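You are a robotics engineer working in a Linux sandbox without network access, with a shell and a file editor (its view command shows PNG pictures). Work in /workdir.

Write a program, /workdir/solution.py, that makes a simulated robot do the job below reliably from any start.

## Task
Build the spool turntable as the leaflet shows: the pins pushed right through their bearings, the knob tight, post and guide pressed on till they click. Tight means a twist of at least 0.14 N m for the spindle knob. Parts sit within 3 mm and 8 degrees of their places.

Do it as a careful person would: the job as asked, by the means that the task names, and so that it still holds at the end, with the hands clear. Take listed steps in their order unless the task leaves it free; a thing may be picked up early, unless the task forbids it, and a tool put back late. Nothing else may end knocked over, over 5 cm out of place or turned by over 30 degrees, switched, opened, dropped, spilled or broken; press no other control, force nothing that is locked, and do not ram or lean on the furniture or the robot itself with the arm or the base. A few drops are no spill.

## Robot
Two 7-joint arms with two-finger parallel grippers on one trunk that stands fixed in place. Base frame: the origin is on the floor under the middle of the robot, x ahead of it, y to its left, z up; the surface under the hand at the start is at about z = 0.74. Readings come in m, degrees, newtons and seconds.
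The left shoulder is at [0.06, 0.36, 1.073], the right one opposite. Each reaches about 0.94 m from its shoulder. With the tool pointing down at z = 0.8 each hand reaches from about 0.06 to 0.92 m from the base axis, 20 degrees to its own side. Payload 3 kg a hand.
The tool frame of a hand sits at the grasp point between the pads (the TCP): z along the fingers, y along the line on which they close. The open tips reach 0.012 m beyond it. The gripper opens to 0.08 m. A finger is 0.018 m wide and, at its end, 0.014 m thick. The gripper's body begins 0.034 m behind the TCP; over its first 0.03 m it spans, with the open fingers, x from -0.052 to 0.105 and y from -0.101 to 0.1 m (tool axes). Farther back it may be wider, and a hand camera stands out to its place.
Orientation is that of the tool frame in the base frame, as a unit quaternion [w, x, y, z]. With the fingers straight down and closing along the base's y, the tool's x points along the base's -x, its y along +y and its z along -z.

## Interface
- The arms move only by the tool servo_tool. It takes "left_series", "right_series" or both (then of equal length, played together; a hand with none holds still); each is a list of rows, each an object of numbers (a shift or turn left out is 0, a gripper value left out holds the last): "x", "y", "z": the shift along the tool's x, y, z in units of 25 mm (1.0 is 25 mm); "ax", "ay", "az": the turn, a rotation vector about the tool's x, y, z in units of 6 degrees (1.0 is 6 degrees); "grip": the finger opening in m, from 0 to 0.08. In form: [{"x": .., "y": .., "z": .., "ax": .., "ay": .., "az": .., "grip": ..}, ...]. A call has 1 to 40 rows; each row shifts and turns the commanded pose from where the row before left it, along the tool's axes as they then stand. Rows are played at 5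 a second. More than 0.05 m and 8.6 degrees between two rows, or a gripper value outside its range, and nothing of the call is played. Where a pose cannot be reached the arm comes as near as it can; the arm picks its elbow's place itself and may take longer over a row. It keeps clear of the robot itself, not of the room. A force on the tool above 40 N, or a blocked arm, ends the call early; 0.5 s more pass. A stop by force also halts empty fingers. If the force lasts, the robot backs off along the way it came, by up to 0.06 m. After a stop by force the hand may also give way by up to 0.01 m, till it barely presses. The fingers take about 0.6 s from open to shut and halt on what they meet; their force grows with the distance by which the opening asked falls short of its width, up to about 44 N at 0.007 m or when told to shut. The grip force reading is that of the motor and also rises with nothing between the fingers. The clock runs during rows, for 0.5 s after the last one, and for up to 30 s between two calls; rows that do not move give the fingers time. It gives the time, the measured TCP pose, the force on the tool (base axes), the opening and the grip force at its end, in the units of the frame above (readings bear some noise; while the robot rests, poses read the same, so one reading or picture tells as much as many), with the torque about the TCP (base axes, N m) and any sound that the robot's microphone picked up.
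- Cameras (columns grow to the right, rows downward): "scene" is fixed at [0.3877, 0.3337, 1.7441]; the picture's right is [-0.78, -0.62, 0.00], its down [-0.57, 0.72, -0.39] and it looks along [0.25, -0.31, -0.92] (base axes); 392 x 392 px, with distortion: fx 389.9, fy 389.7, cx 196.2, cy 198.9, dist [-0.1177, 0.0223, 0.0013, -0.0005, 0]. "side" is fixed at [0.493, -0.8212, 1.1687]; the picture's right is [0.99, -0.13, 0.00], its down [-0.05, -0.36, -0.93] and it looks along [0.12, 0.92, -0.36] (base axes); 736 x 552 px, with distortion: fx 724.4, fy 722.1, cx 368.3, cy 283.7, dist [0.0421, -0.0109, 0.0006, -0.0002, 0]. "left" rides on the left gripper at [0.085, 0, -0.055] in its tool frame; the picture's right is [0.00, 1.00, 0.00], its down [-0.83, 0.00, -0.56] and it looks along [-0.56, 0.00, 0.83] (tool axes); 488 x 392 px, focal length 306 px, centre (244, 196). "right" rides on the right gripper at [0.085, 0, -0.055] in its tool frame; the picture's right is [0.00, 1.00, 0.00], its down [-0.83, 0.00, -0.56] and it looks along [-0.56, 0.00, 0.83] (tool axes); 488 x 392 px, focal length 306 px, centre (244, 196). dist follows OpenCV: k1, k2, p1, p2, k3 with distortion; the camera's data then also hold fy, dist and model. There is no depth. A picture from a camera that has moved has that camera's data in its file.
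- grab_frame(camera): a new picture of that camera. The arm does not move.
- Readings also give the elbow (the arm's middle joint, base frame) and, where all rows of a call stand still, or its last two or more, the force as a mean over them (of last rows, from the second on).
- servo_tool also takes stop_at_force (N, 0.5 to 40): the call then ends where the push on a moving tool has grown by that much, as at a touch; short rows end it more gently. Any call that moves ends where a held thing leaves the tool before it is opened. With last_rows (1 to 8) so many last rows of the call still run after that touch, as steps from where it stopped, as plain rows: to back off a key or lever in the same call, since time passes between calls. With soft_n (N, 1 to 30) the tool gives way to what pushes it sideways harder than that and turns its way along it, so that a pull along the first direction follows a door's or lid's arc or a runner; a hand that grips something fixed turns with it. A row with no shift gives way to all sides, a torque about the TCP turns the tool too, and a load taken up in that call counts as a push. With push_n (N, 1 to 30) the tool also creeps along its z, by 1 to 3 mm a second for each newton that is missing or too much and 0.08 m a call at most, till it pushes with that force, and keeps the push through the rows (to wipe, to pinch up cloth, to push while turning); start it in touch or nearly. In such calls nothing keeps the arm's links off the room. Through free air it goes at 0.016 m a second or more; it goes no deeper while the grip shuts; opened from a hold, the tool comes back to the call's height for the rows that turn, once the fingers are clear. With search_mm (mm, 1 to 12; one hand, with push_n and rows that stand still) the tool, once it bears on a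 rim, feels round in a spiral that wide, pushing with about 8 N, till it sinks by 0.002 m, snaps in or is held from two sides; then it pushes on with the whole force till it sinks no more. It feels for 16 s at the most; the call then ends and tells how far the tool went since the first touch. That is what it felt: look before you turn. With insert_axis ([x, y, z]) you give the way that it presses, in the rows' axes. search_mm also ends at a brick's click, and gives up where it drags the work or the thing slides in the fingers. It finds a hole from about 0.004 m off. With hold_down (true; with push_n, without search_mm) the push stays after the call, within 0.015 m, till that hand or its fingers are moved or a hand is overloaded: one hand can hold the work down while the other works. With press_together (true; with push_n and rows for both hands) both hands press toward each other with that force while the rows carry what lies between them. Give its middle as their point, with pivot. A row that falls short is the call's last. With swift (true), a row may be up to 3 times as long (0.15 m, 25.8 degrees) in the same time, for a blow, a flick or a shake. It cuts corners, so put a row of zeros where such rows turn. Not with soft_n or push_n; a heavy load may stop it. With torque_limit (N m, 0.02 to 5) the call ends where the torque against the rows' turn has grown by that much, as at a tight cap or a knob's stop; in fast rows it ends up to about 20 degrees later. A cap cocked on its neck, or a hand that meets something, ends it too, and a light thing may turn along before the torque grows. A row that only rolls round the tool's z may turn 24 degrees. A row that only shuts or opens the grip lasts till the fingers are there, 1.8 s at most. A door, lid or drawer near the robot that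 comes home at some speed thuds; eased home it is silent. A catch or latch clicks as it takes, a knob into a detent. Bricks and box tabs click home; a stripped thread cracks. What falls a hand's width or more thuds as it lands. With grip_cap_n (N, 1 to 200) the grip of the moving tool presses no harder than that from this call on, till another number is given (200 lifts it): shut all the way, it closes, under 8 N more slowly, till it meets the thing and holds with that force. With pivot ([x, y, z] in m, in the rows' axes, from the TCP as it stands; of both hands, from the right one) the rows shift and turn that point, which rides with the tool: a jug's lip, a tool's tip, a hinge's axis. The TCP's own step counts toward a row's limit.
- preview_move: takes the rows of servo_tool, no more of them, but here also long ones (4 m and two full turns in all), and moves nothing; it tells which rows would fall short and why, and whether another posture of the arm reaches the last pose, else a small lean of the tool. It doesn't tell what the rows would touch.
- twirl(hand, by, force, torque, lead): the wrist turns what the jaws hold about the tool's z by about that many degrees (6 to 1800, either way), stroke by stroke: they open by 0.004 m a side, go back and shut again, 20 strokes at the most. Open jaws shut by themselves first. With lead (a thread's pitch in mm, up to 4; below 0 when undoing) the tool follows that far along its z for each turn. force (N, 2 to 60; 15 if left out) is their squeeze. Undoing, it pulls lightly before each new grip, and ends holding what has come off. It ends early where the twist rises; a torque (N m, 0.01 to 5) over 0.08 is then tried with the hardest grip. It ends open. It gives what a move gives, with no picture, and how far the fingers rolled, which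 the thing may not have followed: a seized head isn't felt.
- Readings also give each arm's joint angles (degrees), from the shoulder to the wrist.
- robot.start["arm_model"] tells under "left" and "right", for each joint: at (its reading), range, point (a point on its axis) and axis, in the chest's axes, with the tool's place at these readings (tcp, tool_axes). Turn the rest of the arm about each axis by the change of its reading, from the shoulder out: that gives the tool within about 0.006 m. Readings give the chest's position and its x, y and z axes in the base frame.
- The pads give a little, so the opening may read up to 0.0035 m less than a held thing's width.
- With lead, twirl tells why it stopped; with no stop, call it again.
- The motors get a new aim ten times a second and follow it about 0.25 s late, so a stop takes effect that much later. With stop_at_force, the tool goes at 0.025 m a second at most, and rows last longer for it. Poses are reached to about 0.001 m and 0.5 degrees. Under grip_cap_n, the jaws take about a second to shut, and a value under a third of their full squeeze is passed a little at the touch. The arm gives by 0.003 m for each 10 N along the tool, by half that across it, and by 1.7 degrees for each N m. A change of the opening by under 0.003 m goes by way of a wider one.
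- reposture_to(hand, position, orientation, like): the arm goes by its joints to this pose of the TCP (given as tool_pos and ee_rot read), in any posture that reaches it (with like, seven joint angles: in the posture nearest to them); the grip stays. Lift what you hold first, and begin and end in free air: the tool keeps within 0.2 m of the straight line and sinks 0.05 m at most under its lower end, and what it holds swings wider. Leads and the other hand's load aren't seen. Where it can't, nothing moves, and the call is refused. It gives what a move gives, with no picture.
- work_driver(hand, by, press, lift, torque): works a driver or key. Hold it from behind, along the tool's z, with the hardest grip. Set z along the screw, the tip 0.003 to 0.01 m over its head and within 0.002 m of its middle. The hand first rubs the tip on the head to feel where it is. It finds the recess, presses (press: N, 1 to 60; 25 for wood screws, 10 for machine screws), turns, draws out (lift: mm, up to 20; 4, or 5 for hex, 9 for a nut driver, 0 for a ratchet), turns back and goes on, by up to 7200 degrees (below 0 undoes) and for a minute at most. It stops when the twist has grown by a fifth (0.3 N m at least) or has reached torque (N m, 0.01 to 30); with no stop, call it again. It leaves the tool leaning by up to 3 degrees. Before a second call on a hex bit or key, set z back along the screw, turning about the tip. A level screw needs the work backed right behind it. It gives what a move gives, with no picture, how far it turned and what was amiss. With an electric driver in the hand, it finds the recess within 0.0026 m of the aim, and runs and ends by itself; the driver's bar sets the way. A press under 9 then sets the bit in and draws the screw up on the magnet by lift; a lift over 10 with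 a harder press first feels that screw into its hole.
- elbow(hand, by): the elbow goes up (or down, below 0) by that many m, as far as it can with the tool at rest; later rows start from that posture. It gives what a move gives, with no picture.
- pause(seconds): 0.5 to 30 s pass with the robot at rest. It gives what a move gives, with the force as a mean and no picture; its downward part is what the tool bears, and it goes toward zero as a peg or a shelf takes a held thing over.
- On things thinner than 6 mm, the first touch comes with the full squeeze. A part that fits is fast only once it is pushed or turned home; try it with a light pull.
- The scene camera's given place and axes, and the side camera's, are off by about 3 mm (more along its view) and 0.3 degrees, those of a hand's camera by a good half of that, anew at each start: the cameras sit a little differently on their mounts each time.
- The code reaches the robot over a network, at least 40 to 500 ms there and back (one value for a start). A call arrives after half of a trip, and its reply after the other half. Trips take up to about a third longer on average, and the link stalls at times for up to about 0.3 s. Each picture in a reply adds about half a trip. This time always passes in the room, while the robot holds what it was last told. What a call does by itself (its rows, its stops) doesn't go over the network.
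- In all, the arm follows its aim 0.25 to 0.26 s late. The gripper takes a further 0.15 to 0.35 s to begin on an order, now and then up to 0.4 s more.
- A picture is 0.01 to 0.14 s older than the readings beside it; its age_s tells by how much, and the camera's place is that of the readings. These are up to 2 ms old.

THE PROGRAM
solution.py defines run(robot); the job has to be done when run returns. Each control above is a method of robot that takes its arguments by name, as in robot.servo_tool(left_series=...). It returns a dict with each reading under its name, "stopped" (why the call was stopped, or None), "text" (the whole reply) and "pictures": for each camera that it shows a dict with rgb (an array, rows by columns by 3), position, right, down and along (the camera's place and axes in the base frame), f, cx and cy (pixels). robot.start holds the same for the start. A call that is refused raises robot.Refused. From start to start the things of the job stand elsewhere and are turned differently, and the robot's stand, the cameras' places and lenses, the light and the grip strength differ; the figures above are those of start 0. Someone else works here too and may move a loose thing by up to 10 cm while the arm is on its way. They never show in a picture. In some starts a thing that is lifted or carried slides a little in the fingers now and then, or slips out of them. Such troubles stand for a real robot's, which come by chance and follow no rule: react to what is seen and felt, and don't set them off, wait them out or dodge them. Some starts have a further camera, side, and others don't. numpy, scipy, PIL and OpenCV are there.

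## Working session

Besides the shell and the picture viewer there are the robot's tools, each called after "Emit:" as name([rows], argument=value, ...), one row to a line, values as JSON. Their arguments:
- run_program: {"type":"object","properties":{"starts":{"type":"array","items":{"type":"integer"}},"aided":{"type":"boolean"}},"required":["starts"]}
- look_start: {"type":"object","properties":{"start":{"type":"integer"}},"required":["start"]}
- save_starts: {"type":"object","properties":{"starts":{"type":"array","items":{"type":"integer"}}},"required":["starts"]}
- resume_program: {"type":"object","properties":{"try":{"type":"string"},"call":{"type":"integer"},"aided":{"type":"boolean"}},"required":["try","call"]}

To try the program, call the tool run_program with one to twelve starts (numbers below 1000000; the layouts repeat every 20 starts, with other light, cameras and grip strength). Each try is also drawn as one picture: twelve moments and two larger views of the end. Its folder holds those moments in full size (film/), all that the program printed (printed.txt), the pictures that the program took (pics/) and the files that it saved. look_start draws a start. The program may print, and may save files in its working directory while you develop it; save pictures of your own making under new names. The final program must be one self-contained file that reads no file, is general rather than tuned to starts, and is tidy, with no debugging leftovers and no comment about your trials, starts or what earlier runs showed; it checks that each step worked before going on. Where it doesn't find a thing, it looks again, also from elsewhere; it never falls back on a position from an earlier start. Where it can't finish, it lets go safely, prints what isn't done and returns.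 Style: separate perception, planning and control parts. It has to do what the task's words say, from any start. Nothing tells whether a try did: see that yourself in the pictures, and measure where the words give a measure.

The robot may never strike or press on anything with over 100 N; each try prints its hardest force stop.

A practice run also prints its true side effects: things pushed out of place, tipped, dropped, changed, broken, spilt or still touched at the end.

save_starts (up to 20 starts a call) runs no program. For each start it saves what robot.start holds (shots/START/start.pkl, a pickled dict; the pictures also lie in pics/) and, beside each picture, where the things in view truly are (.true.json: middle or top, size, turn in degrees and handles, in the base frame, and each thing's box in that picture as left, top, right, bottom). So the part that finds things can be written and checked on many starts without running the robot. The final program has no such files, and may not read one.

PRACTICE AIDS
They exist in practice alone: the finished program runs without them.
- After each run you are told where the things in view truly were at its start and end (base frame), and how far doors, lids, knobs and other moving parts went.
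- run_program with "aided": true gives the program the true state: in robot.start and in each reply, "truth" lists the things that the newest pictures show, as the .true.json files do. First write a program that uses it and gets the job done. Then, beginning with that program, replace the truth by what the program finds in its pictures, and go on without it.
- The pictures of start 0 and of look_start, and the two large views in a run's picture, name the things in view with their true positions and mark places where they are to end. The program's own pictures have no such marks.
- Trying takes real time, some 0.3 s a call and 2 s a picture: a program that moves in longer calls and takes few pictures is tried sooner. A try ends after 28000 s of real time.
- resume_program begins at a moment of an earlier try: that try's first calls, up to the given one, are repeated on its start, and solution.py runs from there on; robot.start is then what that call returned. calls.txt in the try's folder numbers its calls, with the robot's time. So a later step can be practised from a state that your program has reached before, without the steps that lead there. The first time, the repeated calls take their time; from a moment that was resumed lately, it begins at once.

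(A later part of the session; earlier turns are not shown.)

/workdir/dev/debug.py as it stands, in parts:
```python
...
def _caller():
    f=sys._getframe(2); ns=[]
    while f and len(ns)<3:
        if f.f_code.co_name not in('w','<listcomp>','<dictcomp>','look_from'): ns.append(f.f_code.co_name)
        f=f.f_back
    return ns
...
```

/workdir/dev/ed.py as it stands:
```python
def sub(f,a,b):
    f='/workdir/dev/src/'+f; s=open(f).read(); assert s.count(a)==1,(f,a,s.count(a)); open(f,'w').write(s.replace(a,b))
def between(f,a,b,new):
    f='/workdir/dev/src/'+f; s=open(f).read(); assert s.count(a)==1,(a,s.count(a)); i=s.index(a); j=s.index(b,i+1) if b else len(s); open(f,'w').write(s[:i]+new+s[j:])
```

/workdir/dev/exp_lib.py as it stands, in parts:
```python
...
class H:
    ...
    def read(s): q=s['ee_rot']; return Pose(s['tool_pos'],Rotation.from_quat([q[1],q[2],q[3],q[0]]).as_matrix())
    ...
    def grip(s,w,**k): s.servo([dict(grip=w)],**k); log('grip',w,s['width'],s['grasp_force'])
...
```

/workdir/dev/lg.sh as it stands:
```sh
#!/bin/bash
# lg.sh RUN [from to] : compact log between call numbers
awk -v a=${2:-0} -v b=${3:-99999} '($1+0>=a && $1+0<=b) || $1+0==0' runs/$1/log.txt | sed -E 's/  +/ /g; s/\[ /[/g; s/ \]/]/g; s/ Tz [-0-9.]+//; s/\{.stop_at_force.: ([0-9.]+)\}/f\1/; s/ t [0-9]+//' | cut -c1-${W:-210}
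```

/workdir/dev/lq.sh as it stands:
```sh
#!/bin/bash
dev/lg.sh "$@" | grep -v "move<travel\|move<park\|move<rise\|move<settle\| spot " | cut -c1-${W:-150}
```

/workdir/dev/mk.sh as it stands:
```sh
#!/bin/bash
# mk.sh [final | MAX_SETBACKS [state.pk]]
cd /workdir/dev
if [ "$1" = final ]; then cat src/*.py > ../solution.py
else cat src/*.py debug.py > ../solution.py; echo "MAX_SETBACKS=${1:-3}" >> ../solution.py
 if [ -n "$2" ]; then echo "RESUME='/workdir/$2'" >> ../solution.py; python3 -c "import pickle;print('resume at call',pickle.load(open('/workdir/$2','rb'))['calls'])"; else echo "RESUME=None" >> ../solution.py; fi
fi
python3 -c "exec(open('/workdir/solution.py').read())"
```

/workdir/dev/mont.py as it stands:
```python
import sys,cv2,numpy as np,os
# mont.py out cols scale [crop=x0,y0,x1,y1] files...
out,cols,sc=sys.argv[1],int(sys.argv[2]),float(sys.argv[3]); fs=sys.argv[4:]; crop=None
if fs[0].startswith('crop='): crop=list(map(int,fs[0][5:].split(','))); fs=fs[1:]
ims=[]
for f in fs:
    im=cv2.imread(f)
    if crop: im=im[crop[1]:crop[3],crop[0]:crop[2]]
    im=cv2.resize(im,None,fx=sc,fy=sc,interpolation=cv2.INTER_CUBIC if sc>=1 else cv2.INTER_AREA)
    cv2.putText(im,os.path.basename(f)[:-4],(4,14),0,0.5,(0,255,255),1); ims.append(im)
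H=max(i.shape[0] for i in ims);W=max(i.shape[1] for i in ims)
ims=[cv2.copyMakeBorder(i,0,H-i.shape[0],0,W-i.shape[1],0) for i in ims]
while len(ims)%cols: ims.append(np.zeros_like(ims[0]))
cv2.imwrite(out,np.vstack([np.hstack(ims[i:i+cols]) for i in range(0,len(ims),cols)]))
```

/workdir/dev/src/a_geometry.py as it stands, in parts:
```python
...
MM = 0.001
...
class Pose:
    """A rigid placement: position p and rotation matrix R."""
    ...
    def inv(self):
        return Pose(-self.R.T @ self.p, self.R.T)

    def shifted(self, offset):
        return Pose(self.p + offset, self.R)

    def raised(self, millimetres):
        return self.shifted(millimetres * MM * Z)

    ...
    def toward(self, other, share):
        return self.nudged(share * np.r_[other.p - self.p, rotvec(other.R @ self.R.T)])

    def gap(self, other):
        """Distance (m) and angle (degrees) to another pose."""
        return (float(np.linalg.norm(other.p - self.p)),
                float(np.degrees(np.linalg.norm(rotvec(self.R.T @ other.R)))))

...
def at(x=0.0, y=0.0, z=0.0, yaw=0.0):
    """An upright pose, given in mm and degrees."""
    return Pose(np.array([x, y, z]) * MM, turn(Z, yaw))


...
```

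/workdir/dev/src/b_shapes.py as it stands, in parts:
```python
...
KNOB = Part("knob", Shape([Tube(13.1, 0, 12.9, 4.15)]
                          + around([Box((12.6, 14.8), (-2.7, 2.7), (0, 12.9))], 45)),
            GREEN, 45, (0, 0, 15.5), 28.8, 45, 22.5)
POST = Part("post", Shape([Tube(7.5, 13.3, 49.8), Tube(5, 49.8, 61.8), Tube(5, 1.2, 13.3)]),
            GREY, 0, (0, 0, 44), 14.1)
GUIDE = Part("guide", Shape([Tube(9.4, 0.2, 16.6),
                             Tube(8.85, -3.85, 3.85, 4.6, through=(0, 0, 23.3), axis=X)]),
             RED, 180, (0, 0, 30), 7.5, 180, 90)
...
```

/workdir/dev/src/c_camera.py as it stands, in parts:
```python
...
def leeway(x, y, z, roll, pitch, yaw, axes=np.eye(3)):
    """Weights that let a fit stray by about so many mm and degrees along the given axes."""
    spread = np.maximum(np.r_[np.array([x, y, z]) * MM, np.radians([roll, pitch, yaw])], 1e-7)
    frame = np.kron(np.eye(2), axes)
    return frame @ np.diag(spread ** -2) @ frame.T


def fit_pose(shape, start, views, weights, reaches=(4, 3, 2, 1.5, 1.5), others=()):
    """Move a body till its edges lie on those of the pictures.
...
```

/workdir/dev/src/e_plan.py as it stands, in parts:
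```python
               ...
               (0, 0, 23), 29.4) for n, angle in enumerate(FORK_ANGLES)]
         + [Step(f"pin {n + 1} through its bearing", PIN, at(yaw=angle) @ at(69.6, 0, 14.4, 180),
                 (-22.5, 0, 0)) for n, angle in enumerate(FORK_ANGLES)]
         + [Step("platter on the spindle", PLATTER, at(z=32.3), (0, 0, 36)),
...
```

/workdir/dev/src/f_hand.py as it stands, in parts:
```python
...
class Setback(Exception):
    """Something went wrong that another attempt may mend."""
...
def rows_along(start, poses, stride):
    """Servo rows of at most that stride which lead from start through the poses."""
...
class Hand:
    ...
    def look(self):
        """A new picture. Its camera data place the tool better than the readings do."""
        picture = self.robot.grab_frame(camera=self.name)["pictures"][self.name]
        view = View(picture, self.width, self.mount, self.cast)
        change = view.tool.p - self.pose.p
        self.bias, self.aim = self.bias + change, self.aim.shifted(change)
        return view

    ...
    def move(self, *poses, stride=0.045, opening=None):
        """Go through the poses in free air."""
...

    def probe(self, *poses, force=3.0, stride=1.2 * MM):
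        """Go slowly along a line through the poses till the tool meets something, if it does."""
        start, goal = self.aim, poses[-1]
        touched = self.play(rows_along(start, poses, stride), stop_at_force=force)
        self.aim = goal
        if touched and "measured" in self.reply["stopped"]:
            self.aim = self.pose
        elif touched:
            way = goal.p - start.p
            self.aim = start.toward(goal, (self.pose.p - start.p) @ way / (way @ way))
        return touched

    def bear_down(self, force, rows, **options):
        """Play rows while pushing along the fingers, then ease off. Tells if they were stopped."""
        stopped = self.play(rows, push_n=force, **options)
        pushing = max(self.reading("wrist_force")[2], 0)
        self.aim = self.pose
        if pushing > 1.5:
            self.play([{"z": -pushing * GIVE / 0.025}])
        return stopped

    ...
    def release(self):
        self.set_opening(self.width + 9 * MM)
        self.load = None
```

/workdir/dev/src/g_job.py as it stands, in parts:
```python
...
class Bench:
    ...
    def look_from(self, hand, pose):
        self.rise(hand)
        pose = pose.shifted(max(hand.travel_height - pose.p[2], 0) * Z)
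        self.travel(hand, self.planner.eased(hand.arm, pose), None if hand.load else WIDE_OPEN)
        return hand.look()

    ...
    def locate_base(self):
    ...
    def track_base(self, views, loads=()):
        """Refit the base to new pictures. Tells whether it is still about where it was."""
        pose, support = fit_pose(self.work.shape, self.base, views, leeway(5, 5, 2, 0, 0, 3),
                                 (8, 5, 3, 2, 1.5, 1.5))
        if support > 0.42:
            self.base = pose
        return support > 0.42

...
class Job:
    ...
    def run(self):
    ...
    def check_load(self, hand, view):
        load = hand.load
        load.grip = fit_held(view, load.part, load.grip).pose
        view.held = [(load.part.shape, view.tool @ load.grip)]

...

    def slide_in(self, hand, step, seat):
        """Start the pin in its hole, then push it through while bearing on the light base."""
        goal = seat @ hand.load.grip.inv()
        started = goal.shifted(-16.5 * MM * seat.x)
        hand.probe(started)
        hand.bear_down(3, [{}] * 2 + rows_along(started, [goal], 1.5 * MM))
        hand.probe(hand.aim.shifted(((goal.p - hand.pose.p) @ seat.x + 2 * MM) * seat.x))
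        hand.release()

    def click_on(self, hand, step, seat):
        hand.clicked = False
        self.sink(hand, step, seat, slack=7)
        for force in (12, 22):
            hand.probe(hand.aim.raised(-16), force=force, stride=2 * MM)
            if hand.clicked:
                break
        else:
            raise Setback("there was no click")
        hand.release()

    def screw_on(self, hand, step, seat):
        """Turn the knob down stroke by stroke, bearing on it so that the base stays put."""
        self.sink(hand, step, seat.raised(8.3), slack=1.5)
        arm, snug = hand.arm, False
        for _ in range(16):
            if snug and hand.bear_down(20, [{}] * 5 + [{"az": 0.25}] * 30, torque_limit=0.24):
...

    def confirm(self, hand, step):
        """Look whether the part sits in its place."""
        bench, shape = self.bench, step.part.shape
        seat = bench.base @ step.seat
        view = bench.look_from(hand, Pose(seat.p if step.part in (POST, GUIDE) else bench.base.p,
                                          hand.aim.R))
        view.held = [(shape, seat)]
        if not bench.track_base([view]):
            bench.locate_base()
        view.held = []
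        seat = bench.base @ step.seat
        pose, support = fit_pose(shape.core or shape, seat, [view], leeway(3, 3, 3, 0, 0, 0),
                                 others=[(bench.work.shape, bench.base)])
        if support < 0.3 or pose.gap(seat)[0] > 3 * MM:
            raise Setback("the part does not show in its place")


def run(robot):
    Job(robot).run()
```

```bash
cd /workdir; dev/lq.sh 018_start3 203 430 | grep -v "probe<take\|settle err\|probe<bring\|<release\|roll<\|move<screw\|move<lay" | awk '!(/screw_on/ && $1>300 && $1<355)' | sed 's/ \[-*0\. -*0\. -*0\.\]//' | cut -c1-190
```

```text
203 track_base [510.4 0.5 740.3]|29 d [-2.2 1.9 0.2] -0.4 0.7
203 confirm [569.8 -34.7 752.]|149 d [-0.4 0.3 -2.6] 0.0 0.73
203 STEP platter on the spindle
208 refine platter [497.7 -234.9 746.]|28 0.62
210 take [498.1 -234.2 746.]|28 d [0.5 0.7 0.] -0.0 0.6
216 . r set_opening<take 1 [498.8 -234.8 767.7]|58 F [0.1 0.7 -0.4] w 35.4 
219 held platter [0.4 -0. 21.4] d [0.5 -0. -0.3] 0.58
219 track_base [509.1 0.5 740.3]|29 d [-1.2 -0. 0.] -0.1 0.57
222 held platter [0.4 0. 21.4] d [0. 0. -0.] 0.56
222 track_base [509.1 0.5 740.3]|29 d -0.0 0.6
226 > r probe<sink 33 f3.0 STOP [509.8 0.7 794.4]|-1 F [0.8 -0.5 0.7] w 35.4 
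231 track_base [509.4 0.5 739.7]|29 d [0.3 -0. -0.6] 0.0 0.67
231 confirm [508.9 -0.4 772.4]|29 d [-0.5 -0.8 0.3] 0.0 0.9
231 STEP bearing in the hub
236 refine flat bearing [478.4 251.6 746.3]|0 0.79
238 take [478.9 252. 746.3]|0 d [0.5 0.3 -0.] 0.0 0.67
244 . l set_opening<take 1 [479.7 251.9 759.7]|-105 F [-1. -0.2 0.2] w 21.0 
247 held flat bearing [-0.8 0. 13.5] d [-0.7 0. 0.1] 0.79
247 track_base [510.5 -0.6 740.1]|30 d [1.1 -1.1 0.4] 0.6 0.64
250 held flat bearing [-0.9 0. 13.6] d [-0.1 -0. 0.1] 0.82
250 track_base [510.5 -0.6 740.]|30 d [0. -0. -0.1] -0.0 0.63
253 > l probe<sink 19 f3.0 STOP [510.2 0.4 817.6]|-30 F [-1. 0.4 0.2] w 21.0 
254 > l bear_down<sink 4 {'push_n': 6, 'search_mm': 3} STOP [509.9 0.8 804.1]|-30 F [-0.9 -0.6 0.4] w 21.0 ['the left tool went since the first touch:
257 . l move<press_in 3 [510.1 -0.8 816.9]|-30 F [-0.2 -0.3 -0.4] w 30.1 
258 . l set_opening<press_in 1 [510.1 -0.8 816.9]|-30 F [0. 0.3 0.4] w 12.9 
259 > l probe<press_in 14 f8 STOP [510.4 -1.6 805.3]|-30 F [-0.6 0.3 0.2] w 12.9 
262 track_base [511.1 0.4 739.8]|30 d [0.6 1. -0.2] -0.3 0.71
262 confirm [511. 0.2 785.8]|30 d [-0.1 -0.2 -0.2] 0.0 0.86
262 STEP collar over the hub
267 refine collar [508. -393.9 746.3]|0 0.67
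269 take [508.3 -393.5 746.3]|0 d [0.2 0.3 -0.] 0.0 0.78
275 . r set_opening<take 1 [508. -393.5 760.5]|-75 F [0. -0.3 -0.2] w 50.1 
278 held collar [-0.8 -0. 14.] d [-0.7 -0. -0.1] 0.54
278 track_base [509.7 0.5 739.8]|29 d [-1.4 0.2 -0.] -0.2 0.71
281 held collar [-0.5 -0. 13.9] d [0.3 0. -0.1] 0.55
281 track_base [509.6 0.5 740.]|29 d [-0.1 -0. 0.2] 0.0 0.7
285 > r probe<sink 19 f3.0 STOP [509.6 -0.6 800.7]|29 F [0. 0.5 -0.7] w 50.1 
286 > r bear_down<sink 4 {'push_n': 6, 'search_mm': 3} STOP [510.1 1.9 791.6]|29 F [-0.6 0.6 1.4] w 50.1 ['the right tool went since the first touch: 
291 track_base [510.9 0.9 740.1]|29 d [1.2 0.4 0.1] -0.1 0.73
291 confirm [511.4 0.7 777.4]|29 d [0.5 -0.2 0.1] 0.0 0.76
291 STEP knob tight on the spindle
295 refine knob [362.5 -286.7 740.9]|30 0.51
297 take [362.7 -286.4 740.9]|30 d [0.2 0.2 -0.] 0.0 0.68
303 . r set_opening<take 1 [362.6 -286.8 756.3]|8 F [-0.2 0. -0.1] w 28.6 
306 held knob [-0.1 0.1 15.5] d [0.1 0.1 0.1] 0.62
306 track_base [511.1 1.2 739.9]|30 d [0.3 0.3 -0.2] 0.4 0.74
309 held knob [-0.1 0.1 15.5] d [-0. 0. 0.] 0.63
309 track_base [511.1 1.1 739.9]|29 d [-0.1 -0.1 0.] -0.2 0.74
313 > r probe<sink 9 f3.0 STOP [510.6 1.7 817.8]|-173 F [0.3 -0.4 -0.3] w 28.6 
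355 . r set_opening<screw_on 1 [511. 0.1 809.]|-150 F [1.8 -1.2 0.1] w 28.8 
356 > r bear_down<screw_on 16 {'push_n': 8, 'torque_limit': 0.09} [511.9 -0.4 808.]|-61 F [1.2 -3.7 8.1] w 28.8 
357 . r bear_down<screw_on 1 [511.3 0.4 808.1]|-61 F [0.7 -4.4 4.8] w 28.8 
361 . r set_opening<screw_on 1 [511.2 1.1 808.9]|-150 F [-0.6 -0.3 0.1] w 28.4 
362 > r bear_down<screw_on 16 {'push_n': 8, 'torque_limit': 0.09} STOP [511.1 0.9 808.9]|-156 F [0.4 -0.3 0.2] w 28.4 ['stopped in row 4 (right hand):
366 . r set_opening<screw_on 1 [511.3 0.7 808.9]|-156 F [-0.3 0.5 0.1] w 28.4 
367 > r bear_down<screw_on 35 {'push_n': 20, 'torque_limit': 0.24} STOP [511.6 1.1 807.5]|-160 F [0.4 -0.4 0.3] w 28.4 ['stopped in row 9 (right hand)
373 track_base [511.3 0.9 739.9]|38 d [-0. 0.7 0.6] -0.0 0.69
373 confirm [511.8 0.9 794.1]|38 d [0.5 0. 0.5] 0.0 0.5
373 STEP post clicked into its socket
378 refine post [521.1 201.1 746.2]|0 0.61
380 take [521.1 200.9 746.2]|0 d [0. -0.2 -0.] 0.0 0.69
385 . l set_opening<take 1 [520.9 200.5 789.5]|15 F [-0.2 0.3 -0.4] w 14.3 
388 held post [-0.8 0. 43.3] d [-0.5 0. 0.] 0.73
388 track_base [512.6 0.4 739.4]|38 d [1.3 -0.4 -0.5] 0.1 0.71
391 held post [-0.8 -0. 43.3] d [0. 0. -0.] 0.69
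391 track_base [512.5 0.5 739.5]|38 d [-0.1 0.1 0.2] 0.0 0.72
395 > l probe<sink 18 f3.0 STOP [607.7 76.6 792.]|-22 F [0.6 0.4 -0.7] w 14.3 ['heard: snap']
396 > l probe<click_on 9 f12 STOP [607.8 76.5 791.8]|-22 F [1.2 -0.4 -0.9] w 14.3 
400 track_base [512.3 0.8 739.5]|39 d [-0.2 0.3 -0.1] 0.3 0.67
400 confirm [609.4 76.5 745.6]|39 d [1.8 -0.7 -1.7] 0.0 0.65
400 STEP guide clicked onto the post
404 refine guide [426.5 177.7 746.3]|159 0.49
406 take [426.4 177.7 746.3]|159 d [-0.1 0. 0.] -0.0 0.76
412 . l set_opening<take 1 [426.6 178.1 776.1]|-111 F [0. 0.1 -0.2] w 8.0 
415 held guide [-0.4 0.1 29.8] d [0.1 0.1 -0.] 0.93
415 track_base [512.4 0.4 739.8]|39 d [0.1 -0.4 0.3] 0.0 0.66
418 held guide [-0.4 0.1 29.8] d [-0. -0. 0.] 0.91
418 track_base [512.4 0.4 739.8]|39 d -0.0 0.67
421 > l probe<sink 17 f3.0 STOP [607.5 77.3 828.6]|-51 F [-0.9 -0.6 -2.4] w 8.0 ['heard: snap']
422 > l probe<click_on 9 f12 STOP [608.1 77. 828.6]|-51 F [-0.9 0.6 -0.4] w 8.0 
426 track_base [512.7 0.8 740.]|39 d [0.3 0.3 0.2] -0.1 0.73
426 confirm [608.8 76. 797.7]|39 d [0.7 -1. -0.5] 0.0 0.69
427 END done 12
```

```bash
cd /workdir; grep -h "search_mm" runs/018_*/log.txt | sed -E 's/.*t [0-9]+ \[/[/' | cut -c1-420; for s in 3 10 13; do grep "bear_down<screw_on.*push_n" runs/018_start$s/log.txt | sed -E "s/.*screw_on ([0-9]+) \{'push_n': ([0-9]+).*\} (STOP)? *(\[[^]]*\]\|[-0-9]+) F (\[[^]]*\]) (Tz [-0-9.]+) w ([0-9.]+) t ([0-9]+).*/\1 \2 \3 \4 \5 \6 t\8/" | (head -3; tail -4) ; echo; done; grep -h "bear_down<screw_on.*STOP" runs/018_start1[03]/log.txt | cut -c1-220; grep -h "confirm \[\|held\|refine" runs/018_start1[03]/log.txt | awk '{printf "%s:%s ",$2 substr($3,1,4),$NF}'
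```

```text
['the left tool went since the first touch: [0.0001, -0.0004, -0.0133]', 'stopped in row 4 (left hand): it sank and bears again, or is held from two sides; the commanded pose is now the measured one']
['the left tool went since the first touch: [-0.0001, 0.0, -0.0007]', 'heard: snap', 'stopped in row 4 (left hand): it sank and bears again, or is held from two sides; the commanded pose is now the measured one']
['the left tool went since the first touch: [-0.0005, -0.0002, -0.0008]', 'heard: snap', 'stopped in row 4 (left hand): it sank and bears again, or is held from two sides; the commanded pose is now the measured one']
['the left tool went since the first touch: [-0.0009, 0.002, -0.0103]', 'stopped in row 4 (left hand): it sank and bears again, or is held from two sides; the commanded pose is now the measured one']
['the left tool went since the first touch: [0.0019, 0.0001, -0.0109]', 'stopped in row 4 (left hand): it sank and bears again, or is held from two sides; the commanded pose is now the measured one']
['the left tool went since the first touch: [0.0025, 0.007, 0.0]']
['the left tool went since the first touch: [-0.0002, 0.0003, -0.0133]', 'stopped in row 4 (left hand): it sank and bears again, or is held from two sides; the commanded pose is now the measured one']
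['the right tool went since the first touch: [0.0003, 0.0022, 0.0]', 'stopped in row 4 (right hand): it sank and bears again, or is held from two sides; the commanded pose is now the measured one']
['the left tool went since the first touch: [0.0002, -0.0028, -0.0089]', 'stopped in row 4 (left hand): it sank and bears again, or is held from two sides; the commanded pose is now the measured one']
15 8  [510.9   2.3 816.7]|-61 [-2.8 -2.2  9.1] Tz 0.02 t563
16 8  [511.3   1.7 807.8]|-60 [-1.7 -3.8  7.5] Tz -0.01 t575
16 8  [511.    2.5 808.9]|-61 [-3.9  0.8  8.2] Tz 0.05 t587

15 8  [689.9  35.7 816.6]|-47 [-2.5 -0.2  9.6] Tz -0.06 t630
14 8  [689.9  35.1 808.1]|-47 [-4.3 -3.2  8.6] Tz -0.06 t643
14 8  [689.8  35.3 808.3]|-47 [-3.6 -1.   7.3] Tz 0.0 t657

16 8  [585.5 160.8 817.5]|-47 [-3.  -3.4  7.6] Tz 0.01 t547
16 8  [585.7 160.8 808.4]|-47 [-2.3 -2.6  8.9] Tz 0.02 t559
16 8  [585.3 161.6 807.6]|-47 [-3.5 -2.7  7. ] Tz -0.02 t571

344   > r bear_down<screw_on 14 {'push_n': 8, 'torque_limit': 0.09} STOP [692.1  36.8 807.8]|78 F [ 0.5 -3.3  1.3] Tz 0.01 w 28.4 t 749 ['stopped in row 8 (right hand): the torque grew by the amount asked; the commanded 
349   > r bear_down<screw_on 35 {'push_n': 20, 'torque_limit': 0.24} STOP [694.6  38.5 807.3]|-160 F [1.6 0.3 0.4] Tz -0.01 w 28.3 t 761 ['stopped in row 15 (right hand): the torque grew by the amount asked; the commande
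355   > r bear_down<screw_on 16 {'push_n': 8, 'torque_limit': 0.09} STOP [585.8 162.  808.1]|-45 F [-0.3 -0.4 -0.1] Tz -0.09 w 29.2 t 632 ['stopped in row 16 (right hand): the torque grew by the amount asked; the command
360   > r bear_down<screw_on 35 {'push_n': 20, 'torque_limit': 0.24} STOP [587.2 162.6 807.1]|-149 F [-0.7 -1.2  0.5] Tz 0.0 w 29.3 t 643 ['stopped in row 15 (right hand): the torque grew by the amount asked; the command
refineupri:0.61 heldupri:0.95 heldupri:0.98 confirm[744:0.83 refineupri:0.59 heldupri:0.8 heldupri:0.86 confirm[700:0.79 refineupri:0.58 heldupri:0.87 heldupri:0.88 confirm[653:0.77 refinepin:0.71 heldpin:0.69 heldpin:0.63 confirm[745:0.91 refinepin:0.72 heldpin:0.74 heldpin:0.76 confirm[688:0.67 refinepin:0.54 heldpin:0.67 heldpin:0.73 confirm[626:0.78 refineplat:0.63 heldplat:0.59 heldplat:0.58 confirm[690:0.85 refineflat:0.86 heldflat:0.89 heldflat:0.93 confirm[691:0.88 refinecoll:0.67 heldcoll:0.59 heldcoll:0.58 confirm[690:0.73 refineknob:0.53 heldknob:0.61 heldknob:0.64 confirm[691:0.46 refinepost:0.59 heldpost:0.65 heldpost:0.68 confirm[706:0.81 refineguid:0.67 heldguid:0.97 heldguid:0.96 confirm[707:0.75 refineupri:0.58 heldupri:0.85 heldupri:0.88 confirm[620:0.8 refineupri:0.58 heldupri:0.66 heldupri:0.85 confirm[633:0.82 refineupri:0.57 heldupri:0.98 heldupri:0.98 confirm[546:0.77 refinepin:0.6 heldpin:0.56 heldpin:0.55 confirm[574:0.48 refinepin:0.54 heldpin:0.67 heldpin:0.75 heldpin:0.92 confirm[650:0.82 refinepin:0.55 heldpin:0.77 heldpin:0.77 confirm[531:0.8 refineplat:0.64 heldplat:0.64 heldplat:0.64 confirm[586:0.9 refineflat:0.76 heldflat:0.8 heldflat:0.87 >l:one'] confirm[587:0.91 refinecoll:0.62 heldcoll:0.52 heldcoll:0.44 confirm[585:0.72 refineknob:0.43 heldknob:0.55 heldknob:0.56 confirm[586:0.49 refinepost:0.67 heldpost:0.78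 heldpost:0.81 >l:one'] confirm[472:0.87 refineguid:0.72 heldguid:0.97 heldguid:0.97 >l:one'] confirm[472:0.81 
```

```bash
cd /workdir; python3 dev/mont.py v/a.png 3 0.9 runs/018_start3/{222_bring,373_confirm,426_confirm}.png
```

```text
(no output)
```

View /workdir/v/a.png

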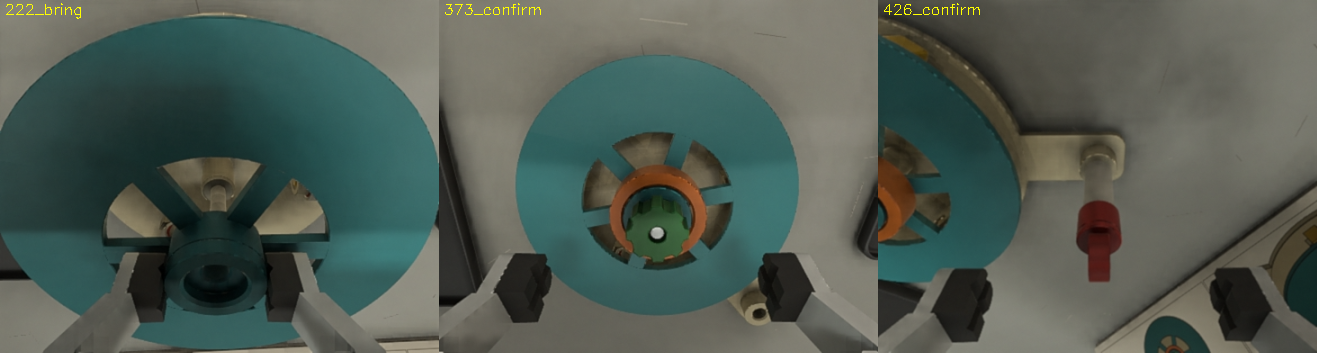

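```bash
cd /workdir; python3 - <<'E'
exec(open('/workdir/dev/ed.py').read())
between('f_hand.py','    def probe(','    def bear_down','''    def probe(self, goal, force=3.0, stride=1.2 * MM):
        """Go slowly toward a pose. Tells whether a touch, felt twice at one place, ended it."""
        touch = None
        for _ in range(5):
            start = self.aim
            if not self.play(rows_along(start, [goal], stride), stop_at_force=force):
                self.aim = goal
                return False
            if "as much as was asked" not in self.reply["stopped"]:
                self.aim = self.pose
                raise Setback(self.reply["stopped"])
            way = goal.p - start.p
            self.aim = start.toward(goal, np.clip((self.pose.p - start.p) @ way / (way @ way + 1e-9),
                                                  0, 1))
            if touch and touch.gap(self.pose)[0] < 1 * MM:
                break
            touch = self.pose
        return True

''')
sub('e_plan.py','at(69.6, 0, 14.4, 180),\n                 (-22.5, 0, 0))','at(69.6, 0, 15, 180),\n                 (-28, 0, 0))')
between('g_job.py','    def slide_in(','    def click_on','''    def slide_in(self, hand, step, seat):
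        """Start the pin in its hole, then push it through while bearing on the light base."""
        bench, goal = self.bench, seat @ hand.load.grip.inv()

        def slide(millimetres):
            hand.bear_down(3, [{}] * 2 + rows_along(
                goal, [goal.shifted(millimetres * MM * seat.x)], 1.5 * MM))
        for short in (25, 22):
            hand.move(goal.shifted(-short * MM * seat.x))
        hand.probe(goal.shifted(-16 * MM * seat.x))
        if hand.probe(hand.aim.raised(-4)):
            slide(16)
            hand.probe(hand.aim.shifted(((goal.p - hand.pose.p) @ seat.x + 2 * MM) * seat.x))
            view = hand.look()
            self.check_load(hand, view)
            seen = bench.track_base([view])
            short = ((bench.base @ step.seat).p - view.tool(hand.load.grip.p)) @ seat.x / MM
            if seen and short < 1.5:
                hand.release()
                return
            slide(min(short - 17, -1))
        hand.move(hand.aim.shifted(-10 * MM * seat.x), stride=2 * MM)
        raise Setback("the pin did not go through")

''')
between('g_job.py','    def confirm(','def run(robot)','''    def confirm(self, hand, step):
        """Look whether the part sits in its place."""
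        bench, part = self.bench, step.part
        for _ in range(2):
            seat = bench.base @ step.seat
            view = bench.look_from(hand, Pose(seat.p if part in (POST, GUIDE) else bench.base.p,
                                              hand.aim.R))
            view.held = [(part.shape, seat)]
            if bench.track_base([view]):
                break
            bench.locate_base()
        view.held = [(bench.work.shape, bench.base)]
        seat = bench.base @ step.seat
        play = np.where(step.lead, 3, 0.3)
        pose, support = max((fit_pose(part.shape, seat @ at(yaw=yaw), [view],
                                      leeway(*play, 0, 0, 5, seat.R))
                             for yaw in (range(0, part.period, 9) if part is KNOB else [0])),
                            key=lambda fit: fit[1])
        if support < 0.5 or pose.gap(seat)[0] > 3 * MM:
            raise Setback("the part does not show in its place")


''')
s=open('/workdir/dev/debug.py').read()
s=s.replace("'<dictcomp>',","'<dictcomp>','<genexpr>',")
open('/workdir/dev/debug.py','w').write(s)
E
dev/mk.sh 5
```

```text
(no output)
```

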